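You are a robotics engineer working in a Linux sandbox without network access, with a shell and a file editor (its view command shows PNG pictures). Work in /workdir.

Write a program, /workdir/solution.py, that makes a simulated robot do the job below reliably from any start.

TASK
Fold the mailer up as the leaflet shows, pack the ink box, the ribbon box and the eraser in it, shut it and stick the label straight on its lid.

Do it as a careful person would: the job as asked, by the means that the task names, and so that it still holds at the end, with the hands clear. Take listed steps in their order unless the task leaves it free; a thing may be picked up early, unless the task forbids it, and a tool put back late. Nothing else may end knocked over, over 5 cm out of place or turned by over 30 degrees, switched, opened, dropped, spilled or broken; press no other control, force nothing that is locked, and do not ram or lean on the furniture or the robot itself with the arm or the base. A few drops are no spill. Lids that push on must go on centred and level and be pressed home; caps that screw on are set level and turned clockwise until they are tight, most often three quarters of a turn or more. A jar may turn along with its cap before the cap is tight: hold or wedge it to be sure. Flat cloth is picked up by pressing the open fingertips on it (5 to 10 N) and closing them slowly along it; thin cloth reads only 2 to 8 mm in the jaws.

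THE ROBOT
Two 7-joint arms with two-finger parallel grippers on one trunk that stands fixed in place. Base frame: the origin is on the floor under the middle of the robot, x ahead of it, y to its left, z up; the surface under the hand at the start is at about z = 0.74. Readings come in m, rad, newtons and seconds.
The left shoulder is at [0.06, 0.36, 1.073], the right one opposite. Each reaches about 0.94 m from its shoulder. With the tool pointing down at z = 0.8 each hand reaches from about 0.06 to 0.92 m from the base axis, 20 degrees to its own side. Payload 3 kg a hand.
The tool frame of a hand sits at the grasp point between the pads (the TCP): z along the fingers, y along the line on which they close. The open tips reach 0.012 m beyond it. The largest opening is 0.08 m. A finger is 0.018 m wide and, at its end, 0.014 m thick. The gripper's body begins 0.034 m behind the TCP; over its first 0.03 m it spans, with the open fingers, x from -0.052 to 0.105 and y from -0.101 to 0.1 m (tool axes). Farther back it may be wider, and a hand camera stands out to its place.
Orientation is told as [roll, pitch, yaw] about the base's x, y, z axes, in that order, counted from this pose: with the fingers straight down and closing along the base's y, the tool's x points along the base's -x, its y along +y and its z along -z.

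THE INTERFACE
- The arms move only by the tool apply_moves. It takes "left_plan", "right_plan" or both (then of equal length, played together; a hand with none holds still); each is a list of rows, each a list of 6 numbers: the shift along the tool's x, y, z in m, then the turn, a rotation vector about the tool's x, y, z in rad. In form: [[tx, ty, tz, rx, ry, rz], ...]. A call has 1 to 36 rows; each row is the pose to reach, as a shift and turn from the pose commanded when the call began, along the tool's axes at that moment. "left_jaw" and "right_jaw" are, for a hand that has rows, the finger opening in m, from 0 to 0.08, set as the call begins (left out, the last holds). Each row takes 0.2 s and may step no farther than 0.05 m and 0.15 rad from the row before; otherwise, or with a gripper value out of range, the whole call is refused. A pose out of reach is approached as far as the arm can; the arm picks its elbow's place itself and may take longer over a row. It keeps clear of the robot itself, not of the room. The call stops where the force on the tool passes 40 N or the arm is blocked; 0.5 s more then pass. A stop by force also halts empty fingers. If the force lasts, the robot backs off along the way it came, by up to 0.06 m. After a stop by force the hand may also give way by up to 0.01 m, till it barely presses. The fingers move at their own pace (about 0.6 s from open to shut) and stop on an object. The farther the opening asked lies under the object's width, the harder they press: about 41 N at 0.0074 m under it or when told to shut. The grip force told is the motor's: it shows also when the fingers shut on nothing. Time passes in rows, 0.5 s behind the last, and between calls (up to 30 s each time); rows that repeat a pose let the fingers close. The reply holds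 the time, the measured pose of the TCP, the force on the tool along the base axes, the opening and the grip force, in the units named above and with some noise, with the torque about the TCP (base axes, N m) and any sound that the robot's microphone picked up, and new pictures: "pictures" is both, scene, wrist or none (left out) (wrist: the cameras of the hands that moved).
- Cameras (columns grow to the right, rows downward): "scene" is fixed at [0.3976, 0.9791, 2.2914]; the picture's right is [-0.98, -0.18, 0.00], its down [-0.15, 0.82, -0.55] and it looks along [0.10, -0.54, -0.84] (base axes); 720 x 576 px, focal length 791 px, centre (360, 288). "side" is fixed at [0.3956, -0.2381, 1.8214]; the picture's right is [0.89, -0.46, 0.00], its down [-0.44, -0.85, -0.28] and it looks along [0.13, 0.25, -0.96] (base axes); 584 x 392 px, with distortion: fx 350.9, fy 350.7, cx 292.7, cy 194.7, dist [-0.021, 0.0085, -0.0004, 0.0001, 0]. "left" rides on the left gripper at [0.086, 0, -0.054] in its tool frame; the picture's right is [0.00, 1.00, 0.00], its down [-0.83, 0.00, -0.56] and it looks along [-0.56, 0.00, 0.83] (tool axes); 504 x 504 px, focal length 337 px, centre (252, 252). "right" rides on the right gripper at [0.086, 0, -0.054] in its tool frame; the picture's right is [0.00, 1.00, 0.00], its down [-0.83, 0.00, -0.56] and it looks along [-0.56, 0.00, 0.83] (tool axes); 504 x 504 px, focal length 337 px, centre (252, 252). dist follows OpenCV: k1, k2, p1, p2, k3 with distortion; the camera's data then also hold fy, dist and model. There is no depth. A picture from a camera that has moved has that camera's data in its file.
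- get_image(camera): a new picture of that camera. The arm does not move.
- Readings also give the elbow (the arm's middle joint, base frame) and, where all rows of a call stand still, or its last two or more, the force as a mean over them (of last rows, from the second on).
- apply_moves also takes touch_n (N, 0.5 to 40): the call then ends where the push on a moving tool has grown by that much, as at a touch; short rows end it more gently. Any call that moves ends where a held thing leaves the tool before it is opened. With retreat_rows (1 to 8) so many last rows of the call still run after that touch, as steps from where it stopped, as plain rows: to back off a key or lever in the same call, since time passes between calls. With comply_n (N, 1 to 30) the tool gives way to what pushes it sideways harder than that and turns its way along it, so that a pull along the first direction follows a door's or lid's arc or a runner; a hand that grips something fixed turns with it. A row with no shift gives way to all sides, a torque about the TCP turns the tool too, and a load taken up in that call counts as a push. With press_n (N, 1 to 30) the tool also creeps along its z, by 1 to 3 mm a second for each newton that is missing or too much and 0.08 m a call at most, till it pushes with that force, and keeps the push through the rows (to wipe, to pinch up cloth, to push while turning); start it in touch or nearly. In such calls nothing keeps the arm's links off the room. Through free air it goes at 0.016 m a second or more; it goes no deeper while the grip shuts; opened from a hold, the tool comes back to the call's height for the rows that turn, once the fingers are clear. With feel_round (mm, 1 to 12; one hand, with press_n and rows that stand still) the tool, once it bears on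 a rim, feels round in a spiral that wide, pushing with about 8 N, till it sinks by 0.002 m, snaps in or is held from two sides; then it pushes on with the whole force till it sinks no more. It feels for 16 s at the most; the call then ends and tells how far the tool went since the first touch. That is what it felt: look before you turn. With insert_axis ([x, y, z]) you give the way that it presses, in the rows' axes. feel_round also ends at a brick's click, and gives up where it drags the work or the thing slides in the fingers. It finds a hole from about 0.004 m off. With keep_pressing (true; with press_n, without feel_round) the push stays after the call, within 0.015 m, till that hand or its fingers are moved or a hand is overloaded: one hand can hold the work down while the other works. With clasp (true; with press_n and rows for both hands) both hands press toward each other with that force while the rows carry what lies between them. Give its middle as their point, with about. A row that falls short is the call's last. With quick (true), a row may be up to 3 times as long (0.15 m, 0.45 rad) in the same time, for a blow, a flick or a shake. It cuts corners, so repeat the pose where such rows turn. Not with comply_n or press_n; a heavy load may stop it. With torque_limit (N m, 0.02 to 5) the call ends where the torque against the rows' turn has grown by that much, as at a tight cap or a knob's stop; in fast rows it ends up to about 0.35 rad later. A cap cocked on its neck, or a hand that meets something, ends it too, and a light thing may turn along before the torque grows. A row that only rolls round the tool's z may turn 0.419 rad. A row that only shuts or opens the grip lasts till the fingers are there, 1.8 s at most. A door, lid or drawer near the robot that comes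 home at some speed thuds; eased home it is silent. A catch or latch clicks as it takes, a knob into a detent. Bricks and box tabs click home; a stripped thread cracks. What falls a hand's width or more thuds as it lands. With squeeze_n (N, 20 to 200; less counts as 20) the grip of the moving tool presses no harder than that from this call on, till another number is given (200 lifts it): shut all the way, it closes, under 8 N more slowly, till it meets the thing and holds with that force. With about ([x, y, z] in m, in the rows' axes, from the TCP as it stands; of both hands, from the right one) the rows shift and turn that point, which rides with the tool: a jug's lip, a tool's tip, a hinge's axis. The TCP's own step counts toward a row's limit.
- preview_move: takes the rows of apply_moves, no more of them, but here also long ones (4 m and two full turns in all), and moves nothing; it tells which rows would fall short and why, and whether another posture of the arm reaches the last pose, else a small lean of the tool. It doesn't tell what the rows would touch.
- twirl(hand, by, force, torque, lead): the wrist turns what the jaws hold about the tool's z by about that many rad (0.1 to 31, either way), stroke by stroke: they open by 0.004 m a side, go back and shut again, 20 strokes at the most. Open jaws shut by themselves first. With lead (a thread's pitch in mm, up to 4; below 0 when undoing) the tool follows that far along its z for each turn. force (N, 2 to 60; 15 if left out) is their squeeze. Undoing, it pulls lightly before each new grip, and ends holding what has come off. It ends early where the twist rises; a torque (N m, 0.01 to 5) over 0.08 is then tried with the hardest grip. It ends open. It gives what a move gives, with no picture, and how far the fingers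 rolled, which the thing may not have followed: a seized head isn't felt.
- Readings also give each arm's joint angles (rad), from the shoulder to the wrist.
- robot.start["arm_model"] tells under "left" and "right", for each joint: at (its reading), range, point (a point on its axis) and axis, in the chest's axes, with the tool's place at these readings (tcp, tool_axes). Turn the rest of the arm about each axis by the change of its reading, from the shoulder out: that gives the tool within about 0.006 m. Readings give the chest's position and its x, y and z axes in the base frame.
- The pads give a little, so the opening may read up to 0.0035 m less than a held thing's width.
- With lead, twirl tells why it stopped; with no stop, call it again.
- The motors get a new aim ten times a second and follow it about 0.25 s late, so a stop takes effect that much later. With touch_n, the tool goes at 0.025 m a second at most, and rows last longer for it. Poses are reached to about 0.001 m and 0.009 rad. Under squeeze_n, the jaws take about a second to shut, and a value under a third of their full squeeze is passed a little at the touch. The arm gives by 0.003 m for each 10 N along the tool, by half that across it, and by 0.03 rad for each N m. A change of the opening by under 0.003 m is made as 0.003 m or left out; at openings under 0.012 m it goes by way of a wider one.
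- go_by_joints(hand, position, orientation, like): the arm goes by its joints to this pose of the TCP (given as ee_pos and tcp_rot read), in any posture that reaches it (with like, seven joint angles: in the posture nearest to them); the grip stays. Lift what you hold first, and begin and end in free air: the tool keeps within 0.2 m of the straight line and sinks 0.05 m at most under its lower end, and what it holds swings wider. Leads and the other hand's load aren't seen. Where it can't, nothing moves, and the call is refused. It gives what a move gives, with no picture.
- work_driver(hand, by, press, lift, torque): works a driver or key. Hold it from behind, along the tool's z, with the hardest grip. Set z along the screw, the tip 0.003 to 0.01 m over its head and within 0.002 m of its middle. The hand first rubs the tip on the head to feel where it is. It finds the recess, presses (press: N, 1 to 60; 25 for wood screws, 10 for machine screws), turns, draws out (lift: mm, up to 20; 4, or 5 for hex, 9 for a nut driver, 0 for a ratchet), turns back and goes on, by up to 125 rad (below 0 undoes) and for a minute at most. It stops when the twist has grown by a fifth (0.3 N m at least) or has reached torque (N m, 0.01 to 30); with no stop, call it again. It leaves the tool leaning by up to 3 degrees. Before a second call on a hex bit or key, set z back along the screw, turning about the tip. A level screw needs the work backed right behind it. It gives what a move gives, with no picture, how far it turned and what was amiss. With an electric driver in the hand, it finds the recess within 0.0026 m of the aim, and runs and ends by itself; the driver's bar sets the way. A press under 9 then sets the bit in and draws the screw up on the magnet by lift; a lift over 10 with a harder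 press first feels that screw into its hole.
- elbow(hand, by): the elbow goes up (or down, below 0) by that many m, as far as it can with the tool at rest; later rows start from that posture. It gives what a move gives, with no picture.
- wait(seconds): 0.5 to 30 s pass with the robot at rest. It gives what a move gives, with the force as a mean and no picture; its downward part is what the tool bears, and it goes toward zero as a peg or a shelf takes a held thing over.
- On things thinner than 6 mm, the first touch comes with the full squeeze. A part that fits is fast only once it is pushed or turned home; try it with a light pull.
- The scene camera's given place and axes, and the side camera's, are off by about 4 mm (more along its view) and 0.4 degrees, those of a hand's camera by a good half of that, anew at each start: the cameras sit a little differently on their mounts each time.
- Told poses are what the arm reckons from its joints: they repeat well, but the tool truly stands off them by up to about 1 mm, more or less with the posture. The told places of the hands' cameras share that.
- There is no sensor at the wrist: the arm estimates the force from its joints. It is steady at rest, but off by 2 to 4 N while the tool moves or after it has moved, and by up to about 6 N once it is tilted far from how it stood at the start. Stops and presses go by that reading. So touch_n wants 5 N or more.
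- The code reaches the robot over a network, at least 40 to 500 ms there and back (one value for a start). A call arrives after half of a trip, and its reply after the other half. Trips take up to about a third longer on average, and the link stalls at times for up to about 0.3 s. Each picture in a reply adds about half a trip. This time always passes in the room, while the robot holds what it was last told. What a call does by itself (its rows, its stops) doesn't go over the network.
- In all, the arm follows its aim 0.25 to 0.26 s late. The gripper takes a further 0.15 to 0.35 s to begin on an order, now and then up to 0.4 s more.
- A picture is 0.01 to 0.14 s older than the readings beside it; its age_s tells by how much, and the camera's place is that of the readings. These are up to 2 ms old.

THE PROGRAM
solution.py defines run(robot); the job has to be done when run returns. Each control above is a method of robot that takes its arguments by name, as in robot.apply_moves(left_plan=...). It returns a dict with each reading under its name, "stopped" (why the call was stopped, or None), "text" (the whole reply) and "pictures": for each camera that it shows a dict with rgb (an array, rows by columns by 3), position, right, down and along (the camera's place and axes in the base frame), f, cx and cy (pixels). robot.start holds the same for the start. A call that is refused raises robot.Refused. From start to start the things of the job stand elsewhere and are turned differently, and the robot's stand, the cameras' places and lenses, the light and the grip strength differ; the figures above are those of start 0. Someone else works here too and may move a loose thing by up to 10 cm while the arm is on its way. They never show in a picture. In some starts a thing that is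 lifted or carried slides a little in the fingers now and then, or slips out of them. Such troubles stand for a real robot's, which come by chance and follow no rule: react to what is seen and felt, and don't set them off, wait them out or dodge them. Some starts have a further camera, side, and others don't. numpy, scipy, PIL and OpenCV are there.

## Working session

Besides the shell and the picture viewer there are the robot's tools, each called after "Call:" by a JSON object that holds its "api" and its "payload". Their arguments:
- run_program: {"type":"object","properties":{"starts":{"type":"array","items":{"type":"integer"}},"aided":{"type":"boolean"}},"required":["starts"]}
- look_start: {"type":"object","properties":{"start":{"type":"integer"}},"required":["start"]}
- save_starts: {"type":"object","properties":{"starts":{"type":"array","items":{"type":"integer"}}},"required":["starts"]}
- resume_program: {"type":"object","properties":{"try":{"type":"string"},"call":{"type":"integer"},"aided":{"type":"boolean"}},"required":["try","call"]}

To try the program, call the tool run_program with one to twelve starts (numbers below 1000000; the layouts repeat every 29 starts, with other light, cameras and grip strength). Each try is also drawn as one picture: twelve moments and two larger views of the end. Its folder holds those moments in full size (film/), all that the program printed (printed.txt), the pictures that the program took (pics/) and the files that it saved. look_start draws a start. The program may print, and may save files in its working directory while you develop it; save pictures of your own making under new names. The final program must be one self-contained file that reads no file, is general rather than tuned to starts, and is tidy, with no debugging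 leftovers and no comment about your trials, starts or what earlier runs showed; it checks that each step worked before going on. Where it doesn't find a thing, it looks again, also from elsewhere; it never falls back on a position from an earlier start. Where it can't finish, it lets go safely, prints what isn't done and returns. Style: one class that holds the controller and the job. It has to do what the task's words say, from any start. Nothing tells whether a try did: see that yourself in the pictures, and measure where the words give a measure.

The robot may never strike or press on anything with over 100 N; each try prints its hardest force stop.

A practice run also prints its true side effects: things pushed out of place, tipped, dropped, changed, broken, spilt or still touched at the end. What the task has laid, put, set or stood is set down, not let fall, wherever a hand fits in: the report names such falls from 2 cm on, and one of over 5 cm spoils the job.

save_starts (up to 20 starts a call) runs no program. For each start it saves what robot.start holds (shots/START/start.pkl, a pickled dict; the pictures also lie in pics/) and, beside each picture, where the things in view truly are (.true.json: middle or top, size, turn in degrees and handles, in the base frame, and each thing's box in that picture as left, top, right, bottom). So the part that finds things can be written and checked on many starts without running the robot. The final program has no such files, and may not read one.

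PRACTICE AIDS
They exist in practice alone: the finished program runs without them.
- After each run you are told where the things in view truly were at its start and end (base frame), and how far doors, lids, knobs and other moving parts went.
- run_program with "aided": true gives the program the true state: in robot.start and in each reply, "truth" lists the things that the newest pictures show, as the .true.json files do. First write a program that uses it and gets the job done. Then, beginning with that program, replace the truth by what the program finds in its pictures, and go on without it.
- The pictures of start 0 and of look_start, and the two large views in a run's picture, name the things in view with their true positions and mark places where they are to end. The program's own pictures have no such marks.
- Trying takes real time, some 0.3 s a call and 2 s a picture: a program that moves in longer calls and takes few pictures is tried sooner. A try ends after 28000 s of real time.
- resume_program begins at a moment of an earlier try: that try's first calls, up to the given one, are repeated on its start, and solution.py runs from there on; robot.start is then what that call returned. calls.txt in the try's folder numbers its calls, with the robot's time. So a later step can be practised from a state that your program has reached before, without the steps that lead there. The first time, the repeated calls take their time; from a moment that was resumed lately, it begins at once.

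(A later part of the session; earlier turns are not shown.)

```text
truly, at the start (base frame, m): mailer middle [0.348, -0.107, 0.741], turned -74.0 degrees; ink box middle [0.369, 0.189, 0.749], turned 75.0 degrees; mailer inside top [0.352, -0.106, 0.743], turned -74.0 degrees; ribbon box middle [0.52, 0.144, 0.748], turned 113.0 degrees; eraser middle [0.239, -0.312, 0.748], turned 71.0 degrees; label middle [0.518, -0.308, 0.799], turned -70.0 degrees; label feeder middle [0.553, -0.296, 0.775], turned -70.0 degrees; mailer right inner wall middle [0.4, -0.284, 0.741], turned to -0.0 degrees (shut 90.0, open 0.0); mailer right wall top middle [0.391, -0.254, 0.741], turned to -0.0 degrees (shut 90.0, open 0.0); mailer right back ear middle [0.455, -0.193, 0.741], turned to 0.0 degrees (shut 90.0, open 0.0); mailer right outer wall middle [0.383, -0.224, 0.741], turned to -0.0 degrees (shut 90.0, open 0.0); mailer right lid wing middle [0.53, -0.161, 0.741], turned to 0.0 degrees (shut 90.0, open 0.0); leaflet middle [0.782, 0.008, 0.873], turned -92.0 degrees; mailer right front ear middle [0.304, -0.237, 0.741], turned to -0.0 degrees (shut 90.0, open 0.0); mailer left lid wing middle [0.472, 0.036, 0.741], turned to 0.0 degrees (shut 90.0, open 0.0); mailer tuck flap middle [0.572, -0.042, 0.741], turned to -0.0 degrees (shut 90.0, open 0.0)
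truly, at the end (base frame, m): mailer middle [0.348, -0.107, 0.741], turned -74.0 degrees; ink box middle [0.494, 0.336, 0.749], turned 75.0 degrees; mailer inside top [0.352, -0.106, 0.743], turned -74.0 degrees; ribbon box middle [0.591, 0.288, 0.748], turned 111.0 degrees; eraser middle [0.239, -0.312, 0.748], turned 71.0 degrees; label middle [0.518, -0.308, 0.799], turned -70.0 degrees; mailer left lid wing middle [0.472, 0.036, 0.741], turned to 0.0 degrees (shut 90.0, open 0.0); leaflet middle [0.782, 0.008, 0.873], turned -92.0 degrees; label feeder middle [0.553, -0.296, 0.775], turned -70.0 degrees; mailer left back ear middle [0.392, 0.023, 0.741], turned to 0.0 degrees (shut 90.0, open 0.0); mailer tuck flap middle [0.572, -0.042, 0.741], turned to -0.0 degrees (shut 90.0, open 0.0); mailer right inner wall middle [0.4, -0.284, 0.741], turned to -0.0 degrees (shut 90.0, open 0.0); mailer lid middle [0.501, -0.062, 0.741], turned to -0.0 degrees (shut 90.0, open 0.0); mailer left inner wall middle [0.297, 0.071, 0.741], turned to -0.0 degrees (shut 90.0, open 0.0); mailer right wall top middle [0.391, -0.254, 0.741], turned to -0.0 degrees (shut 90.0, open 0.0); mailer left wall top middle [0.305, 0.041, 0.741], turned to -0.0 degrees (shut 90.0, open 0.0)
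truly, parts that move: mailer right inner wall turns from 90 (shut) to 0 (open) degrees: -0 at the start, -0 to -0 on the way, -0 at the end; mailer right wall top turns from 90 (shut) to 0 (open) degrees: -0 at the start, -0 to -0 on the way, -0 at the end; mailer right back ear turns from 90 (shut) to 0 (open) degrees: 0 at the start, 0 to 0 on the way, 0 at the end; mailer right outer wall turns from 90 (shut) to 0 (open) degrees: -0 at the start, -0 to -0 on the way, -0 at the end; mailer right lid wing turns from 90 (shut) to 0 (open) degrees: 0 at the start, 0 to 0 on the way, 0 at the end; mailer right front ear turns from 90 (shut) to 0 (open) degrees: -0 at the start, -0 to -0 on the way, -0 at the end; mailer left lid wing turns from 90 (shut) to 0 (open) degrees: 0 at the start, 0 to 0 on the way, 0 at the end; mailer tuck flap turns from 90 (shut) to 0 (open) degrees: -0 at the start, -0 to -0 on the way, -0 at the end
trouble: the blank could not be brought to a clear place
not done: prepare, raise walls, turn ears in, roll sides, pack items, shut lid, stick label

start 373: the program ran to its end; ended at 1434 s after 618 calls; force stops 0; side effects: none; picture: runs/147_start373/film.png
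truly, at the start (base frame, m): mailer middle [0.55, -0.055, 0.741], turned 163.0 degrees; ink box middle [0.445, 0.159, 0.749], turned -66.0 degrees; mailer inside top [0.549, -0.059, 0.743], turned 163.0 degrees; ribbon box middle [0.535, 0.203, 0.748], turned 79.0 degrees; eraser middle [0.4, -0.314, 0.748], turned 125.0 degrees; label middle [0.593, -0.371, 0.799], turned -55.0 degrees; mailer tuck flap middle [0.481, -0.277, 0.741], turned to -0.0 degrees (shut 90.0, open 0.0); mailer lid middle [0.503, -0.206, 0.741], turned to -0.0 degrees (shut 90.0, open 0.0); mailer right lid wing middle [0.405, -0.176, 0.741], turned to 0.0 degrees (shut 90.0, open 0.0); label feeder middle [0.623, -0.349, 0.775], turned -55.0 degrees; mailer left lid wing middle [0.601, -0.237, 0.741], turned to 0.0 degrees (shut 90.0, open 0.0); mailer back wall middle [0.526, -0.131, 0.741], turned to -0.0 degrees (shut 90.0, open 0.0); mailer front wall middle [0.574, 0.021, 0.741], turned to 0.0 degrees (shut 90.0, open 0.0); mailer right back ear middle [0.42, -0.096, 0.741], turned to 0.0 degrees (shut 90.0, open 0.0); mailer right front ear middle [0.467, 0.054, 0.741], turned to -0.0 degrees (shut 90.0, open 0.0); mailer left back ear middle [0.634, -0.163, 0.741], turned to 0.0 degrees (shut 90.0, open 0.0)
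truly, at the end (base frame, m): mailer middle [0.489, 0.039, 0.741], turned -86.0 degrees; ink box middle [0.489, 0.08, 0.752], turned 4.0 degrees; mailer inside top [0.493, 0.04, 0.743], turned -86.0 degrees; ribbon box middle [0.494, -0.002, 0.751], turned -177.0 degrees; eraser middle [0.497, 0.035, 0.751], turned -175.0 degrees; label middle [0.491, 0.02, 0.798], turned -86.0 degrees; label feeder middle [0.623, -0.349, 0.775], turned -55.0 degrees; mailer left wall top middle [0.483, 0.129, 0.799], turned to 87.5 degrees (shut 90.0, open 0.0); mailer left outer wall middle [0.482, 0.133, 0.77], turned to 89.5 degrees (shut 90.0, open 0.0); mailer left back ear middle [0.511, 0.131, 0.768], turned to 89.4 degrees (shut 90.0, open 0.0); mailer left inner wall middle [0.483, 0.126, 0.771], turned to 91.8 degrees (shut 90.0, open 0.0); mailer left front ear middle [0.453, 0.127, 0.769], turned to 89.4 degrees (shut 90.0, open 0.0); mailer left lid wing middle [0.485, 0.116, 0.776], turned to 103.2 degrees (shut 90.0, open 0.0); mailer right wall top middle [0.496, -0.051, 0.799], turned to 87.6 degrees (shut 90.0, open 0.0); mailer right outer wall middle [0.496, -0.054, 0.77], turned to 89.5 degrees (shut 90.0, open 0.0); mailer right front ear middle [0.467, -0.053, 0.769], turned to 89.4 degrees (shut 90.0, open 0.0)
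truly, parts that move: mailer tuck flap turns from 90 (shut) to 0 (open) degrees: -0 at the start, -2.5 to 113.7 on the way, 88 at the end; mailer lid turns from 90 (shut) to 0 (open) degrees: -0 at the start, -57.9 to 91.5 on the way, 91.5 at the end; mailer right lid wing turns from 90 (shut) to 0 (open) degrees: 0 at the start, -0.2 to 172 on the way, 90.7 at the end; mailer left lid wing turns from 90 (shut) to 0 (open) degrees: 0 at the start, 0 to 172 on the way, 103.2 at the end; mailer back wall turns from 90 (shut) to 0 (open) degrees: -0 at the start, -0 to 91.2 on the way, 91.2 at the end; mailer front wall turns from 90 (shut) to 0 (open) degrees: 0 at the start, -0.3 to 150.6 on the way, 89.3 at the end; mailer right back ear turns from 90 (shut) to 0 (open) degrees: 0 at the start, -2.2 to 147.4 on the way, 89.4 at the end; mailer right front ear turns from 90 (shut) to 0 (open) degrees: -0 at the start, -33.3 to 146.2 on the way, 89.4 at the end
done

start 374: the program ran to its end; ended at 1311 s after 552 calls; force stops 0; side effects: none; picture: runs/147_start374/film.png
truly, at the start (base frame, m): mailer middle [0.333, 0.085, 0.741], turned -101.0 degrees; ink box middle [0.45, 0.395, 0.749], turned 92.0 degrees; mailer inside top [0.337, 0.085, 0.743], turned -101.0 degrees; ribbon box middle [0.617, 0.31, 0.748], turned -163.0 degrees; eraser middle [0.339, -0.237, 0.748], turned 115.0 degrees; label middle [0.522, -0.169, 0.799], turned -93.0 degrees; label feeder middle [0.559, -0.172, 0.775], turned -93.0 degrees; mailer right lid wing middle [0.468, -0.047, 0.741], turned to 0.0 degrees (shut 90.0, open 0.0); mailer right back ear middle [0.388, -0.04, 0.741], turned to 0.0 degrees (shut 90.0, open 0.0); mailer tuck flap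 middle [0.562, 0.039, 0.741], turned to -0.0 degrees (shut 90.0, open 0.0); mailer lid middle [0.488, 0.054, 0.741], turned to -0.0 degrees (shut 90.0, open 0.0); mailer left inner wall middle [0.37, 0.267, 0.741], turned to -0.0 degrees (shut 90.0, open 0.0); mailer left wall top middle [0.364, 0.236, 0.741], turned to -0.0 degrees (shut 90.0, open 0.0); mailer left back ear middle [0.432, 0.18, 0.741], turned to 0.0 degrees (shut 90.0, open 0.0); mailer right wall top middle [0.302, -0.065, 0.741], turned to -0.0 degrees (shut 90.0, open 0.0); mailer right inner wall middle [0.296, -0.096, 0.741], turned to -0.0 degrees (shut 90.0, open 0.0)
truly, at the end (base frame, m): mailer middle [0.424, 0.19, 0.741], turned -86.0 degrees; mailer inside top [0.428, 0.19, 0.743], turned -86.0 degrees; ribbon box middle [0.429, 0.147, 0.751], turned -176.0 degrees; eraser middle [0.427, 0.189, 0.751], turned 4.0 degrees; label middle [0.427, 0.169, 0.798], turned -86.0 degrees; label feeder middle [0.559, -0.172, 0.775], turned -93.0 degrees; mailer left wall top middle [0.418, 0.28, 0.799], turned to 88.4 degrees (shut 90.0, open 0.0); mailer left back ear middle [0.446, 0.281, 0.768], turned to 89.4 degrees (shut 90.0, open 0.0); mailer left outer wall middle [0.417, 0.283, 0.77], turned to 89.5 degrees (shut 90.0, open 0.0); mailer left inner wall middle [0.418, 0.276, 0.771], turned to 90.9 degrees (shut 90.0, open 0.0); mailer left lid wing middle [0.42, 0.267, 0.776], turned to 103.2 degrees (shut 90.0, open 0.0); mailer left front ear middle [0.388, 0.277, 0.769], turned to 89.4 degrees (shut 90.0, open 0.0)
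truly, parts that move: mailer right lid wing turns from 90 (shut) to 0 (open) degrees: 0 at the start, -0.4 to 172 on the way, 93.2 at the end; mailer right back ear turns from 90 (shut) to 0 (open) degrees: 0 at the start, -1.4 to 147.2 on the way, 89.4 at the end; mailer tuck flap turns from 90 (shut) to 0 (open) degrees: -0 at the start, -2.5 to 111.8 on the way, 88 at the end; mailer lid turns from 90 (shut) to 0 (open) degrees: -0 at the start, -57.3 to 91.5 on the way, 91.5 at the end; mailer left inner wall turns from 90 (shut) to 0 (open) degrees: -0 at the start, -0 to 154.5 on the way, 90.9 at the end; mailer left wall top turns from 90 (shut) to 0 (open) degrees: -0 at the start, -1.6 to 90.7 on the way, 88.4 at the end; mailer left back ear turns from 90 (shut) to 0 (open) degrees: 0 at the start, -1.4 to 148 on the way, 89.4 at the end; mailer right wall top turns from 90 (shut) to 0 (open) degrees: -0 at the start, -0.6 to 89.9 on the way, 86.5 at the end
done

start 375: the program ran to its end; ended at 1184 s after 560 calls; force stops 0; side effects: none; picture: runs/147_start375/film.png
truly, at the start (base frame, m): mailer middle [0.411, 0.074, 0.741], turned -140.0 degrees; ink box middle [0.429, 0.342, 0.749], turned 23.0 degrees; mailer inside top [0.414, 0.071, 0.743], turned -140.0 degrees; ribbon box middle [0.596, 0.353, 0.748], turned -35.0 degrees; eraser middle [0.301, -0.212, 0.748], turned 48.0 degrees; label middle [0.487, -0.239, 0.799], turned -107.0 degrees; label feeder middle [0.523, -0.25, 0.775], turned -107.0 degrees; mailer tuck flap middle [0.562, -0.104, 0.741], turned to -0.0 degrees (shut 90.0, open 0.0); mailer left front ear middle [0.445, 0.206, 0.741], turned to -0.0 degrees (shut 90.0, open 0.0); mailer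 left inner wall middle [0.552, 0.194, 0.741], turned to -0.0 degrees (shut 90.0, open 0.0); mailer left wall top middle [0.528, 0.173, 0.741], turned to -0.0 degrees (shut 90.0, open 0.0); mailer left outer wall middle [0.504, 0.153, 0.741], turned to -0.0 degrees (shut 90.0, open 0.0); mailer lid middle [0.514, -0.047, 0.741], turned to -0.0 degrees (shut 90.0, open 0.0); mailer left lid wing middle [0.592, 0.019, 0.741], turned to 0.0 degrees (shut 90.0, open 0.0); mailer front wall middle [0.359, 0.134, 0.741], turned to 0.0 degrees (shut 90.0, open 0.0); mailer right lid wing middle [0.436, -0.114, 0.741], turned to 0.0 degrees (shut 90.0, open 0.0)
truly, at the end (base frame, m): mailer middle [0.393, 0.124, 0.741], turned -86.0 degrees; ink box middle [0.393, 0.166, 0.752], turned 4.0 degrees; mailer inside top [0.397, 0.124, 0.743], turned -86.0 degrees; ribbon box middle [0.398, 0.082, 0.751], turned 3.0 degrees; eraser middle [0.403, 0.121, 0.751], turned 4.0 degrees; label middle [0.395, 0.103, 0.798], turned -86.0 degrees; label feeder middle [0.523, -0.25, 0.775], turned -107.0 degrees; mailer left wall top middle [0.387, 0.214, 0.799], turned to 87.8 degrees (shut 90.0, open 0.0); mailer left back ear middle [0.415, 0.216, 0.768], turned to 89.4 degrees (shut 90.0, open 0.0); mailer left outer wall middle [0.387, 0.217, 0.77], turned to 89.5 degrees (shut 90.0, open 0.0); mailer left inner wall middle [0.387, 0.21, 0.771], turned to 91.5 degrees (shut 90.0, open 0.0); mailer left lid wing middle [0.389, 0.201, 0.776], turned to 103.3 degrees (shut 90.0, open 0.0); mailer left front ear middle [0.358, 0.212, 0.769], turned to 89.4 degrees (shut 90.0, open 0.0)
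truly, parts that move: mailer tuck flap turns from 90 (shut) to 0 (open) degrees: -0 at the start, -2.6 to 113.1 on the way, 88 at the end; mailer left front ear turns from 90 (shut) to 0 (open) degrees: -0 at the start, -34.4 to 143.9 on the way, 89.4 at the end; mailer left inner wall turns from 90 (shut) to 0 (open) degrees: -0 at the start, -0 to 154.5 on the way, 91.5 at the end; mailer left wall top turns from 90 (shut) to 0 (open) degrees: -0 at the start, -0.5 to 90.4 on the way, 87.8 at the end; mailer left outer wall turns from 90 (shut) to 0 (open) degrees: -0 at the start, -0 to 90.4 on the way, 89.5 at the end; mailer lid turns from 90 (shut) to 0 (open) degrees: -0 at the start, -58 to 91.5 on the way, 91.5 at the end; mailer left lid wing turns from 90 (shut) to 0 (open) degrees: 0 at the start, 0 to 172 on the way, 103.3 at the end; mailer front wall turns from 90 (shut) to 0 (open) degrees: 0 at the start, 0 to 151 on the way, 89.3 at the end
done

start 376: the program ran to its end; ended at 1255 s after 549 calls; force stops 0; side effects: none; picture: runs/147_start376/film.png
truly, at the start (base frame, m): mailer middle [0.46, 0.002, 0.741], turned -123.0 degrees; ink box middle [0.401, 0.281, 0.749], turned -74.0 degrees; mailer inside top [0.463, 0.0, 0.743], turned -123.0 degrees; ribbon box middle [0.541, 0.272, 0.748], turned 31.0 degrees; eraser middle [0.403, -0.277, 0.748], turned 147.0 degrees; label middle [0.573, -0.256, 0.799], turned -122.0 degrees; label feeder middle [0.605, -0.276, 0.775], turned -122.0 degrees; mailer left inner wall middle [0.561, 0.157, 0.741], turned to -0.0 degrees (shut 90.0, open 0.0); mailer left wall top middle [0.544, 0.131, 0.741], turned to -0.0 degrees (shut 90.0, open 0.0); mailer left front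 ear middle [0.456, 0.14, 0.741], turned to -0.0 degrees (shut 90.0, open 0.0); mailer left outer wall middle [0.527, 0.104, 0.741], turned to -0.0 degrees (shut 90.0, open 0.0); mailer right lid wing middle [0.536, -0.171, 0.741], turned to 0.0 degrees (shut 90.0, open 0.0); mailer tuck flap middle [0.655, -0.126, 0.741], turned to -0.0 degrees (shut 90.0, open 0.0); mailer left back ear middle [0.587, 0.053, 0.741], turned to 0.0 degrees (shut 90.0, open 0.0); mailer lid middle [0.592, -0.085, 0.741], turned to -0.0 degrees (shut 90.0, open 0.0); mailer right back ear middle [0.464, -0.135, 0.741], turned to 0.0 degrees (shut 90.0, open 0.0)
truly, at the end (base frame, m): mailer middle [0.5, 0.093, 0.741], turned -87.0 degrees; ink box middle [0.503, 0.134, 0.752], turned 3.0 degrees; mailer inside top [0.504, 0.093, 0.743], turned -87.0 degrees; ribbon box middle [0.502, 0.052, 0.751], turned 2.0 degrees; eraser middle [0.508, 0.092, 0.751], turned -177.0 degrees; label middle [0.501, 0.071, 0.798], turned -87.0 degrees; label feeder middle [0.605, -0.275, 0.775], turned -122.0 degrees; mailer left wall top middle [0.495, 0.183, 0.799], turned to 89.2 degrees (shut 90.0, open 0.0); mailer left outer wall middle [0.494, 0.186, 0.77], turned to 89.5 degrees (shut 90.0, open 0.0); mailer left front ear middle [0.465, 0.181, 0.769], turned to 89.4 degrees (shut 90.0, open 0.0); mailer left inner wall middle [0.495, 0.179, 0.771], turned to 90.1 degrees (shut 90.0, open 0.0); mailer left back ear middle [0.523, 0.184, 0.768], turned to 89.4 degrees (shut 90.0, open 0.0); mailer left lid wing middle [0.496, 0.17, 0.776], turned to 103.2 degrees (shut 90.0, open 0.0)
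truly, parts that move: mailer left inner wall turns from 90 (shut) to 0 (open) degrees: -0 at the start, -0 to 154.5 on the way, 90.1 at the end; mailer left wall top turns from 90 (shut) to 0 (open) degrees: -0 at the start, -1.6 to 92.2 on the way, 89.2 at the end; mailer left front ear turns from 90 (shut) to 0 (open) degrees: -0 at the start, -36.9 to 144.7 on the way, 89.4 at the end; mailer left outer wall turns from 90 (shut) to 0 (open) degrees: -0 at the start, -0 to 90.4 on the way, 89.5 at the end; mailer right lid wing turns from 90 (shut) to 0 (open) degrees: 0 at the start, -0.1 to 172 on the way, 92.4 at the end; mailer tuck flap turns from 90 (shut) to 0 (open) degrees: -0 at the start, -2.5 to 113.1 on the way, 88 at the end; mailer left back ear turns from 90 (shut) to 0 (open) degrees: 0 at the start, -0.9 to 146.4 on the way, 89.4 at the end; mailer lid turns from 90 (shut) to 0 (open) degrees: -0 at the start, -57.8 to 91.5 on the way, 91.5 at the end
done

start 377: the program ran to its end; ended at 1347 s after 575 calls; force stops 0; side effects: none; picture: runs/147_start377/film.png
truly, at the start (base frame, m): mailer middle [0.45, -0.005, 0.741], turned -80.0 degrees; ink box middle [0.532, 0.395, 0.749], turned -47.0 degrees; mailer inside top [0.454, -0.004, 0.743], turned -80.0 degrees; ribbon box middle [0.711, 0.155, 0.748], turned -104.0 degrees; eraser middle [0.529, -0.412, 0.748], turned 136.0 degrees; label middle [0.637, -0.274, 0.799], turned -115.0 degrees; label feeder middle [0.671, -0.29, 0.775], turned -115.0 degrees; mailer right inner wall middle [0.481, -0.187, 0.741], turned to -0.0 degrees (shut 90.0, open 0.0); mailer left back ear middle [0.509, 0.119, 0.741], turned to 0.0 degrees (shut 90.0, open 0.0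); mailer left wall top middle [0.425, 0.147, 0.741], turned to -0.0 degrees (shut 90.0, open 0.0); mailer left inner wall middle [0.42, 0.177, 0.741], turned to -0.0 degrees (shut 90.0, open 0.0); mailer left outer wall middle [0.43, 0.116, 0.741], turned to -0.0 degrees (shut 90.0, open 0.0); mailer right wall top middle [0.476, -0.157, 0.741], turned to -0.0 degrees (shut 90.0, open 0.0); mailer left lid wing middle [0.59, 0.123, 0.741], turned to 0.0 degrees (shut 90.0, open 0.0); mailer right back ear middle [0.546, -0.103, 0.741], turned to 0.0 degrees (shut 90.0, open 0.0); mailer right outer wall middle [0.471, -0.125, 0.741], turned to -0.0 degrees (shut 90.0, open 0.0)
truly, at the end (base frame, m): mailer middle [0.499, 0.063, 0.741], turned -87.0 degrees; ink box middle [0.5, 0.103, 0.752], turned 4.0 degrees; mailer inside top [0.503, 0.063, 0.743], turned -87.0 degrees; ribbon box middle [0.503, 0.018, 0.751], turned 4.0 degrees; eraser middle [0.507, 0.057, 0.751], turned -176.0 degrees; label middle [0.501, 0.043, 0.798], turned -87.0 degrees; label feeder middle [0.671, -0.29, 0.775], turned -115.0 degrees; mailer left wall top middle [0.494, 0.153, 0.799], turned to 87.2 degrees (shut 90.0, open 0.0); mailer left outer wall middle [0.494, 0.156, 0.77], turned to 89.5 degrees (shut 90.0, open 0.0); mailer left front ear middle [0.465, 0.151, 0.769], turned to 89.4 degrees (shut 90.0, open 0.0); mailer left inner wall middle [0.495, 0.149, 0.771], turned to 92.0 degrees (shut 90.0, open 0.0); mailer left back ear middle [0.523, 0.154, 0.768], turned to 89.4 degrees (shut 90.0, open 0.0); mailer left lid wing middle [0.496, 0.14, 0.776], turned to 103.2 degrees (shut 90.0, open 0.0); mailer right wall top middle [0.504, -0.027, 0.799], turned to 87.5 degrees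 (shut 90.0, open 0.0); mailer right outer wall middle [0.504, -0.031, 0.77], turned to 89.5 degrees (shut 90.0, open 0.0)
truly, parts that move: mailer right inner wall turns from 90 (shut) to 0 (open) degrees: -0 at the start, -0.1 to 154.4 on the way, 91.8 at the end; mailer left back ear turns from 90 (shut) to 0 (open) degrees: 0 at the start, 0 to 148.2 on the way, 89.4 at the end; mailer left wall top turns from 90 (shut) to 0 (open) degrees: -0 at the start, -1.6 to 89.4 on the way, 87.2 at the end; mailer left inner wall turns from 90 (shut) to 0 (open) degrees: -0 at the start, -0 to 154.6 on the way, 92 at the end; mailer left outer wall turns from 90 (shut) to 0 (open) degrees: -0 at the start, -0 to 90.5 on the way, 89.5 at the end; mailer right wall top turns from 90 (shut) to 0 (open) degrees: -0 at the start, -0.6 to 90 on the way, 87.5 at the end; mailer left lid wing turns from 90 (shut) to 0 (open) degrees: 0 at the start, -0.5 to 172 on the way, 103.2 at the end; mailer right back ear turns from 90 (shut) to 0 (open) degrees: 0 at the start, 0 to 145.9 on the way, 89.4 at the end
done
```

View /workdir/runs/147_start372/film.png

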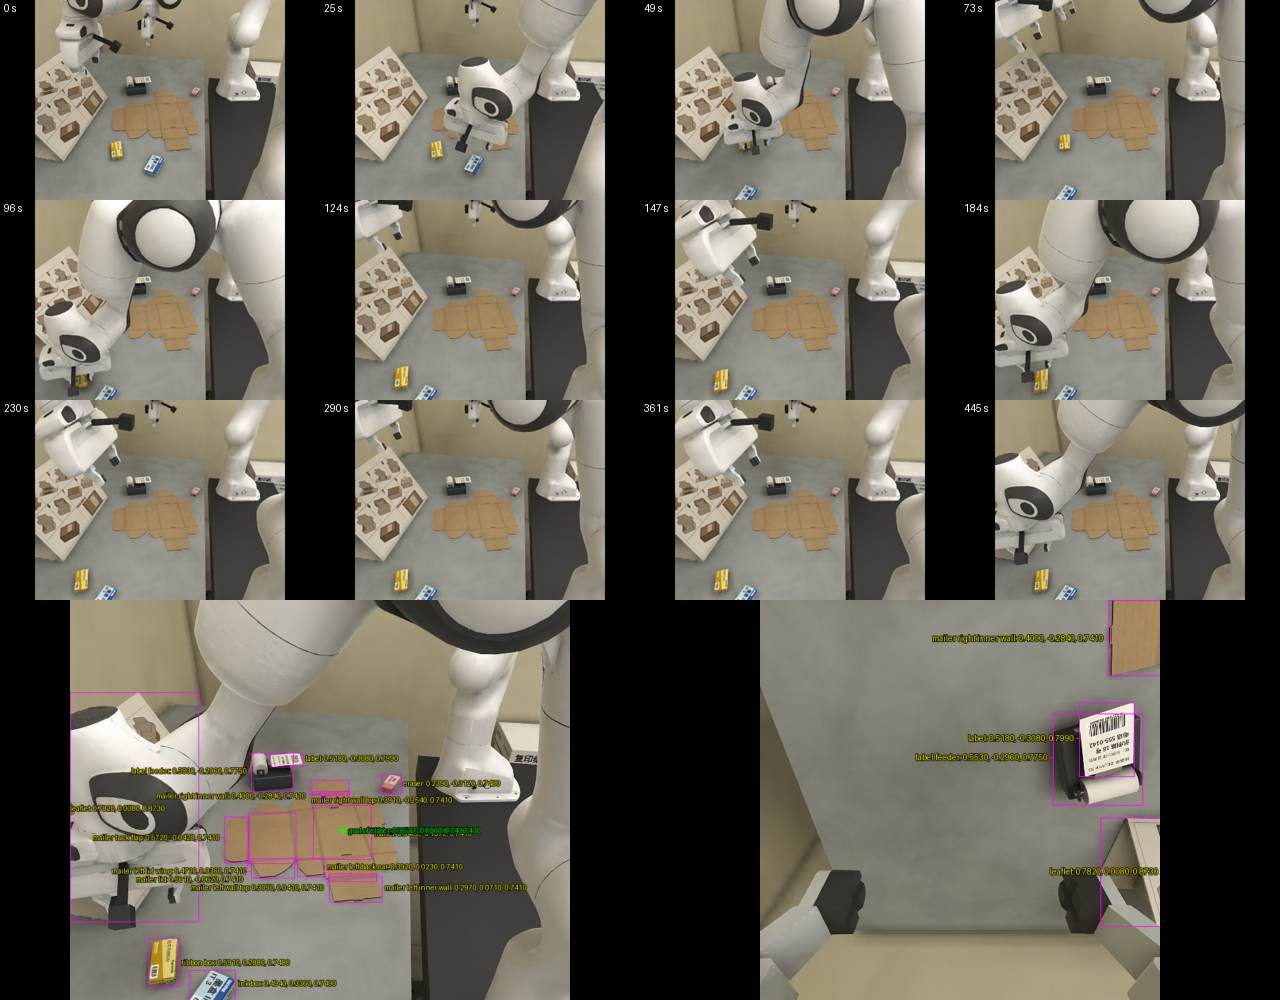

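```bash
cd /workdir; cp solution.py dev/final_147.py; rm -rf src_147; cp -r src src_147; cat runs/147_start372/printed.txt; cat src/d_table.py; python3 dev/chk.py 147
```

```text
trouble: the blank could not be brought to a clear place
not done: prepare, raise walls, turn ears in, roll sides, pack items, shut lid, stick label
    # ---------------------------------------------------------------- the table

    @staticmethod
    def cells(points):
        """The map's column and row at these points."""
        return (np.asarray(points)[..., 1::-1] - GRID[0, 0, 1::-1]) / CELL

    def lookup(self, chart, points):
        column, row = np.moveaxis(np.round(self.cells(points)).astype(int), -1, 0)
        return chart[row.clip(0, chart.shape[0] - 1), column.clip(0, chart.shape[1] - 1)]

    @staticmethod
    def distances(mask):
        """The distance of each cell from the mask, negative inside it."""
        mask = np.uint8(mask)
        return CELL * (cv2.distanceTransform(1 - mask, cv2.DIST_L2, 5) - cv2.distanceTransform(mask, cv2.DIST_L2, 5))

    def footprint(self, places):
        """The cells that the flat blank covers in any of these frames."""
        mask = np.zeros(GRID.shape[:2], np.uint8)
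        for place in places:
            for name in PANELS:
                self.paint(mask, self.cells(self.panel_corners({name: place}, name, 0)))
        return mask

    def item_outline(self, item):
        length, width, _ = ITEMS[item]
        return apply(self.items[item],
                     corners(np.linspace(-length, length, 5) / 2, np.linspace(-width, width, 3) / 2, [0]))

    def overview(self, shift=0):
        """Views of the whole table from above."""
        views = []
        for x, y, lean in ((400, 280, -28), (540, 150, -20)):
            for name in self.in_turn(shift):
                self.travel(name, pose([x, shift - y * SIGN[name], 1250], hand(180, lean), CAMERA), jaw=80)
            views += self.look()
        return views

    def find_blank(self, views):
        """Locates the flat blank anywhere on the table."""
        pixels = [self.project(view, GRID) for view in views]
        seen = sum(self.sample(view['clear'], at) for view, at in zip(views, pixels))
        card = sum(self.sample((2 * view['card'] - 1) * view['clear'], at) for view, at in zip(views, pixels))
        card = (card / np.maximum(seen, 1)).astype(np.float32)
        best, middle = -np.inf, 56
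        for yaw in range(0, 360, 4):
            template = self.footprint([flat(*GRID[middle, middle, :2], yaw)])[:2 * middle + 1, :2 * middle + 1]
            score = cv2.filter2D(card, -1, template / template.sum(), borderType=cv2.BORDER_CONSTANT)
            if score.max() > best:
                best, self.base = score.max(), flat(*GRID.reshape(-1, 3)[score.argmax(), :2], yaw)
        if best < 0.5:
            return False
        for name in HANDS:
            own = [view for view in views if view['hand'] == name]
            frames = self.panel_frames(self.base, self.angle)
            tints = np.concatenate([view['tint'][cv2.erode(self.silhouette(view, frames) & view['clear'],
                                                           np.ones((15, 15), np.uint8)) > 0] for view in own])
            if len(tints) > 500:
                self.brown[name] = np.median(tints, axis=0)
            for view in own:
                view['card'] = self.cardness(view)
        self.fit(views, windows=(12, 12, 8, 8))
        return True

    def chart(self, views):
        """Maps the table's near edge, the distance from things that must not be touched, and the distance
        from where the table is not free."""
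        bare = np.zeros(GRID.shape[:2], np.uint8)
        for view in views:
            neutral = np.linalg.norm(cv2.blur(view['tint'], (5, 5)), axis=2) < 0.04
            light = view['light'] / np.median(view['light'][neutral & (view['clear'] > 0)])
            even = cv2.morphologyEx(np.log(light), cv2.MORPH_GRADIENT, np.ones((3, 3), np.uint8)) < 0.12
            mask = np.uint8(neutral & even & (light > 0.5) & (light < 1.4)) & view['clear']
            _, labels, stats, _ = cv2.connectedComponentsWithStats(cv2.erode(mask, np.ones((5, 5), np.uint8)),
                                                                   connectivity=4)
            mask = np.uint8((stats[:, cv2.CC_STAT_AREA] > 2500)[labels] & (labels > 0))
            bare |= self.sample(cv2.dilate(mask, np.ones((7, 7), np.uint8)), self.project(view, GRID))
        loose = self.footprint([self.base])
        for item in self.items:
            self.paint(loose, self.cells(self.item_outline(item)))
        free = bare | cv2.dilate(loose, np.ones((7, 7), np.uint8))
        share = free[:, abs(GRID[0, :, 1]) < 450].mean(1) - 0.65
        first = np.cumsum(share[GRID[:, 0, 0] < 550][::-1])[::-1].argmax()
        self.edge = GRID[first, 0, 0]
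        free[:first + 2] = 1
        blocked = cv2.morphologyEx(1 - free, cv2.MORPH_OPEN, np.ones((4, 4), np.uint8))
        _, regions = cv2.connectedComponents(1 - blocked, connectivity=4)
        blocked = regions != self.lookup(regions, self.base[:3, 3])
        blocked[GRID[..., 0] < 150] = True
        self.room = self.distances(blocked)
        self.footing = self.distances(blocked | (GRID[..., 0] < self.edge))

    def survey(self):
        """Finds the flat blank, the items and the free table; looks from elsewhere if one is missing."""
        for shift in (0, 90, -90):
            views = self.overview(shift)
            found = {item: self.find_item(views, item) for item in ITEMS}
            if self.find_blank(views) and all(place is not None for place in found.values()):
                self.items, self.label = found, self.spot_label(views)
                return self.chart(views)
        raise RuntimeError('the blank and the three items were not all found')

    def rim(self, places):
        """Points along the flat blank's edge for each of the places (x, y, yaw)."""
        contour = max(cv2.findContours(self.footprint([flat(500, 0, 0)]), cv2.RETR_EXTERNAL, cv2.CHAIN_APPROX_NONE)[0],
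                      key=len)[::3, 0]
        return self.spread(GRID[contour[:, 1], contour[:, 0], :2] - (500, 0), places)

    @staticmethod
    def spread(points, places):
        """The mailer's points (x, y) in the world for each of the places (x, y, yaw)."""
        x, y, yaw = np.moveaxis(np.asarray(places, float)[..., None], -2, 0)
        u, v = np.transpose(points)
        return np.stack([x + u * cos(yaw) - v * sin(yaw), y + u * sin(yaw) + v * cos(yaw)], -1)

    def work_place(self):
        """Where to fold: lid away from the robot, the hands' sweep clear, the front wall on the table."""
        places = corners(np.arange(330, 600, 5), np.arange(-40, 180, 5), [-90])
        zone = np.array(WORK_ZONE + [(-x, y) for x, y in WORK_ZONE[::-1]])
        zone = np.linspace(zone, np.roll(zone, 1, 0), 12).reshape(-1, 2)
        zone = np.r_[zone, 0.8 * zone, 0.6 * zone]
        clearance = self.lookup(self.room, self.spread(zone, places)).min(1)
        cost = (np.maximum(15 - clearance, 0) / 2) ** 2 + (np.maximum(self.edge + 140 - places[:, 0], 0) / 3) ** 2
        cost += (((places[:, :2] - (470, 20)) / (25, 40)) ** 2).sum(1)
        return places[cost.argmin()].astype(float)

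    def route(self, goal):
        """Places that take the blank to the goal: slide, turn about its middle, slide."""
        middle = [(0, 45)]
        start = np.array([*self.base[:2, 3], heading(self.base)])
        ends = self.spread(middle, [start, goal])[:, 0]
        pivots = np.r_[ends, corners(np.arange(self.edge + 90, 720, 20), np.arange(-160, 280, 20))]
        short = wrap(goal[2] - start[2])
        best, lowest = None, np.inf
        for turn in (short, short - 360 * np.sign(short)):
            steps = np.linspace(0, 1, 2 + int(abs(turn) / 5))
            yaws = start[2] + turn * np.r_[np.zeros(12), steps, np.ones(12)]
            centres = np.concatenate([np.linspace(ends[0], pivots, 12, endpoint=False), [pivots] * len(steps),
                                      np.linspace(pivots, ends[1], 13)[1:]]).swapaxes(0, 1)
            routes = np.dstack([centres - self.spread(middle, np.c_[0 * yaws, 0 * yaws, yaws])[:, 0],
                                np.broadcast_to(yaws, centres.shape[:2])])
            clearance = self.lookup(self.room, self.rim(routes)).min(2)
            cost = (np.maximum(25 - clearance, 0) ** 2).sum(1) + 2 * abs(turn)
            cost += np.linalg.norm(np.diff(centres, axis=1), axis=2).sum(1)
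            if cost.min() < lowest:
                best, lowest = routes[cost.argmin()], cost.min()
        moving = np.r_[True, abs(np.diff(best, axis=0)).max(1) > 1e-6]
        return best[moving]

    def swept(self, route):
        """The distance from all that the blank and the fingers will pass over or that the lid will screen off."""
        mask = self.footprint([flat(*place) for place in route])
        for zone in (LOW_ZONE, BEHIND_LID):
            self.paint(mask, self.cells(self.spread(zone + [(-x, y) for x, y in zone], route[-1])))
        return self.distances(mask)

    def comfort(self, name, target):
        """How far (mm or degrees) a pose with the fingers about down is from the limits of reach and of the wrist."""
        offset = (apply(target, (0, 0, -WRIST)) - SHOULDER[name])[:2]
        twist = self.twist(name, target) + SIGN[name] * np.degrees(np.arctan2(offset[1], offset[0]))
        return min(795 - np.linalg.norm(offset), self.wrist_room(name, raised(target, 25)), 290 - twist, twist)

    def clearance(self, target):
        """How far the hand's outline is from things that must not be touched; the tray is one, once it stands."""
        outline = apply(target, HAND_OUTLINE)
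        beyond = abs(apply(np.linalg.inv(self.base), outline)[:, :2] - (0, 35)) - (115, 90)
        return min(self.lookup(self.room, outline).min(), beyond.max(1).min() if self.angle['back'] > 45 else np.inf)

    def pins(self, route):
        """Fingertip poses in two opposite corners between ear and side flap, and how many places of the route
        they can take the blank through."""
        frames = [flat(*place) for place in route]
        options = []
        for across, along in ((1, 1), (1, -1), (-1, 1), (-1, -1)):
            choices = {}
            for name in HANDS:
                corner = SIGN[name] * np.array([across, along, 0])
                choices[name] = []
                for azimuth, lean in corners((0, 90, 180, 270), (0, 20)):
                    half = np.array([14, 9, 0] if azimuth % 180 else [9, 14, 0])
                    notch = pose(corner * (137, 53.5, 0) + (0, 0, 1.9), rot('y', -corner[0] * lean))
                    pin = notch @ pose(corner * half, hand(azimuth))
                    path = [frame @ pin for frame in frames]
                    margins = [min(self.clearance(target), self.comfort(name, target),
                                   -SIGN[name] * (target[1, 3] - frame[1, 3]) - 20)
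                               for target, frame in zip(path, frames)]
                    margins = np.minimum.accumulate(margins)
                    jumps = abs(np.diff([self.twist(name, target) for target in path],
                                        prepend=self.twist(name, path[0])))
                    margins[np.cumsum(jumps > 90) > 0] = -1
                    choices[name].append((margins, lean, pin, corner))
            for left in choices['left']:
                for right in choices['right']:
                    count = int((np.minimum(left[0], right[0]) > 0).sum())
                    ease = min(left[0][max(count - 1, 0)], 40) + min(right[0][max(count - 1, 0)], 40)
                    strain = sum(abs(self.twist(name, frames[count // 2] @ pin) - 150) / 200 + lean
                                 for name, (_, lean, pin, _) in zip(HANDS, (left, right)))
                    options.append((count + ease / 10 - strain, count, {'left': left[2:], 'right': right[2:]}))
        return max((option for option in options if option[1] > 1), key=lambda option: option[0],
                   default=(0, 0, None))[1:]

    def slide_blank(self, route):
        """Cages the blank between two shut fingertips and takes it along the route as far as the arms allow."""
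        count, pins = self.pins(route)
        if not count:
            raise RuntimeError('no room to take hold of the blank')
        outside = {name: pose(corner * 9) @ pin for name, (pin, corner) in pins.items()}
        for name in HANDS:
            self.travel(name, self.base @ raised(outside[name], 90), jaw=0)
        expected = self.base
        if self.fit(self.look(), calibrate=True) < 0.5 or np.linalg.norm((self.base - expected)[:2, 3]) > 15:
            return
        self.settle({name: self.base @ raised(outside[name], 6) for name in HANDS})
        self.move({name: [self.base @ outside[name]] for name in HANDS}, step=1)
        self.move({name: [self.base @ pin] for name, (pin, _) in pins.items()}, step=4)
        frames = [flat(*place) for place in route[1:count]]
        self.move({name: [frame @ pin for frame in frames] for name, (pin, _) in pins.items()}, step=12, turn=3, rest=2)
        self.move({name: [frames[-1] @ outside[name], frames[-1] @ raised(outside[name], 10)]
                   for name in HANDS}, step=6)

    # ---------------------------------------------------------------- the items

    def grip_pose(self, name, item, place, anyhow=False):
        """The roomiest way to take the item, were it in this place: the margin, the pose and the span in the jaws.
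        For packing it is taken upright by its width; `anyhow`, the eraser may be taken from any side and aslant."""
        length, width, _ = ITEMS[item]
        others = [self.item_outline(other) for other in self.items if other != item]
        ways, options = [(azimuth, 0, shift) for azimuth in (0, 180) for shift in (0, 12)], []
        if anyhow and item == 'eraser':
            ways += [(azimuth, lean, 0) for azimuth in (0, 180, 90, 270) for lean in (0, 20, 30)]
        for azimuth, lean, shift in ways:
            span = length if azimuth % 180 else width
            target = place @ pose([0, 0, 6 + lean / 12], hand(azimuth, -lean), (-shift, 0, 0))
            fingers = apply(target, corners((-9, 9), np.array([-1, 1]) * (min(span + 22, 80) / 2 + 14), [0]))
            gap = min(np.linalg.norm((fingers[:, None] - other)[..., :2], axis=2).min() for other in others)
            margin = min(self.clearance(target), self.clearance(target @ pose([0, 0, -3 * lean])),
                         self.comfort(name, target), gap - 8, 20)
            cost = shift / 3 + lean / 2 + 6 * (span == length) + abs(self.twist(name, target) - 150) / 60
            options.append((margin - cost + 30 * (margin >= 3), margin, target, span))
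        return max(options, key=lambda option: option[0])[1:]

    def leeway(self, name, item, start, bearing, distance):
        """The margin that a hand has as it shifts the item this way from the pose `start`, and then in taking it."""
        place, there = self.items[item], pose([*polar(distance, bearing), 0])
        others = np.array([self.items[other][:2, 3] for other in self.items if other != item])
        return min(self.grip_pose(name, item, there @ place)[0], self.lookup(self.footing, (there @ place)[:3, 3]) - 45,
                   *(min(self.comfort(name, end), self.lookup(self.room, apply(end, HAND_OUTLINE)).min())
                     for end in (start, there @ start)),
                   np.linalg.norm(others - place[:2, 3] - polar(distance + 40, bearing), axis=1).min() - 90)

    def drag(self, name, item):
        """Draws an item that can't be gripped where it lies to where it can, with the shut fingertips on its top."""
        place, options = self.items[item], []
        for bearing, distance, azimuth, lean in corners(*SHIFTS, (90, 180, 270), (20, 30)):
            way = np.array([cos(bearing), sin(bearing), 0])
            turn = rot('z', bearing) @ rot('y', lean) @ hand(azimuth - bearing)
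            top = pose(place[:3, 3] - 11 * way + (0, 0, ITEMS[item][2] + 4), turn)
            low = min(apply(top, HAND_OUTLINE)[:, 2].min() - TABLE - 20, 0)
            cost = (distance + abs(azimuth - 180) + lean) / 10 - low
            options.append((self.leeway(name, item, top, bearing, distance) - cost, top, pose(distance * way)))
        _, top, there = max(options, key=lambda option: option[0])
        self.travel(name, raised(top, 12), height=210, jaw=0)
        self.lead('right')
        self.feel(name, (0, 0, -1), 7, first=11, stiffness=2.5, limit=25)
        self.move({name: [there @ self.aim[name]]}, step=6, rest=2)
        self.lift(name, 70)
        self.items[item] = there @ place

    def shift(self, name, item):
        """Takes an item as it can be taken and sets it down nearby, where it can be taken for packing."""
        grip, options = self.pick(name, item, anyhow=True), []
        if grip is not None:
            for bearing, distance in corners(*SHIFTS):
                there = pose([*polar(distance, bearing), 0]) @ self.aim[name]
                margin = min(self.grip_pose(name, item, there @ np.linalg.inv(grip))[0], self.clearance(there))
                options.append((margin + self.leeway(name, item, self.aim[name], bearing, distance) - distance / 10,
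                                there))
            self.set_down(name, item, grip, max(options, key=lambda option: option[0])[1], 12)
        self.let_go(name)

    def set_down(self, name, item, grip, there, lift):
        self.glide(name, [raised(self.aim[name], lift), raised(there, lift), raised(there, 8)], step=20)
        self.move({name: [raised(there, 0.5)]}, step=3, touch_n=6)
        self.items[item] = there @ np.linalg.inv(grip)

    def pick(self, name, item, anyhow=False):
        """Takes the item from the table. Returns the hand's pose in the item's frame, or None if it wasn't caught."""
        for _ in range(4):
            if self.grip_pose(name, item, self.items[item], anyhow=True)[0] < 3:
                self.drag(name, item)
            elif self.grip_pose(name, item, self.items[item], anyhow)[0] < 3:
                self.shift(name, item)
            _, target, _ = self.grip_pose(name, item, self.items[item], anyhow)
            self.travel(name, raised(target, 85), height=210 if self.angle['back'] > 45 else 110, jaw=80)
            expected, found = self.items[item], self.find_item(self.look([name]), item)
            if found is None:
                return None
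            self.items[item] = found
            if np.linalg.norm((found - expected)[:2, 3]) < 20:
                break
        _, target, span = self.grip_pose(name, item, self.items[item], anyhow)
        if abs(wrap(heading(target) - heading(self.aim[name]))) > 20:
            self.travel(name, raised(target, 85))
        self.settle({name: raised(target, 25)}, jaw=min(span + 22, 80))
        if self.move({name: [target]}, step=5, touch_n=7) and self.aim[name][2, 3] > TABLE + 12:
            return None
        self.move({name: [target]}, rest=5, jaw=0)
        return np.linalg.inv(self.items[item]) @ target if self.holds(name, span) else None

    def holds(self, name, span):
        return abs(1000 * self.reading[name + '_opening'] - span) < 7

    def let_go(self, name, play=12):
        """Opens the jaws a little, draws the fingers out along their length and lifts the hand."""
        self.move({name: [self.aim[name]]}, rest=4, jaw=min(round(1000 * self.reading[name + '_opening']) + play, 80))
        clear = self.aim[name] @ pose([0, 0, -50])
        self.glide(name, [clear, at_least(clear, self.aim[name][2, 3] - TABLE + 70)], step=20)

    def park(self, item, swept):
        """Sets an item down where nothing will pass."""
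        name = self.packer(item)
        self.withdraw(PARTNER[name])
        grip = self.pick(name, item, anyhow=True)
        if grip is not None:
            here = self.aim[name]
            spots = GRID[::2, ::2].reshape(-1, 3)
            radius = np.linalg.norm(spots[:, :2] - SHOULDER[name][:2], axis=1)
            cost = np.linalg.norm(spots[:, :2] - here[:2, 3], axis=1) + 2 * np.maximum(abs(radius - 500) - 130, 0)
            cost += 40 * np.maximum(60 - self.lookup(swept, spots), 0)
            cost += 40 * np.maximum(65 - self.lookup(self.footing, spots), 0)
            for other in self.items.keys() - {item}:
                cost += 40 * np.maximum(105 - np.linalg.norm(spots[:, :2] - self.items[other][:2, 3], axis=1), 0)
            outline = apply(here, HAND_OUTLINE) - here[:3, 3]
            cost += 20 * np.maximum(20 - self.lookup(self.room, spots[:, None] + outline).min(1), 0)
            ways = np.linspace(here[:3, 3], spots, 10)[1:, :, None]
            blocked = self.lookup(self.room, ways + outline).min((0, 2)) < 0
            best = (cost + 150 * blocked).argmin()
            there = pose([*spots[best, :2], here[2, 3]], here[:3, :3])
            self.set_down(name, item, grip, there, 90 if blocked[best] else 26)
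        self.let_go(name)

    def make_room(self):
        """Clears the items away and brings the blank to the place for folding."""
        goal = None
        for _ in range(10):
            self.persist(self.survey)
            wanted = self.work_place()
            if goal is None or abs(wanted - goal).max() > 30:
                goal = wanted
            arrived = abs(self.base[:2, 3] - goal[:2]).max() < 10 and abs(wrap(heading(self.base) - goal[2])) < 3
            route = self.route(goal)
            swept = self.swept(route)
            margin = 0 if arrived else 12
            crowding = [item for item in ITEMS if self.lookup(swept, self.item_outline(item)).min() < margin]
            if arrived and not crowding:
                return
            for item in crowding:
                self.attempt(lambda: self.park(item, swept))
            if not crowding:
                self.attempt(lambda: self.slide_blank(route))
        raise RuntimeError('the blank could not be brought to a clear place')
```

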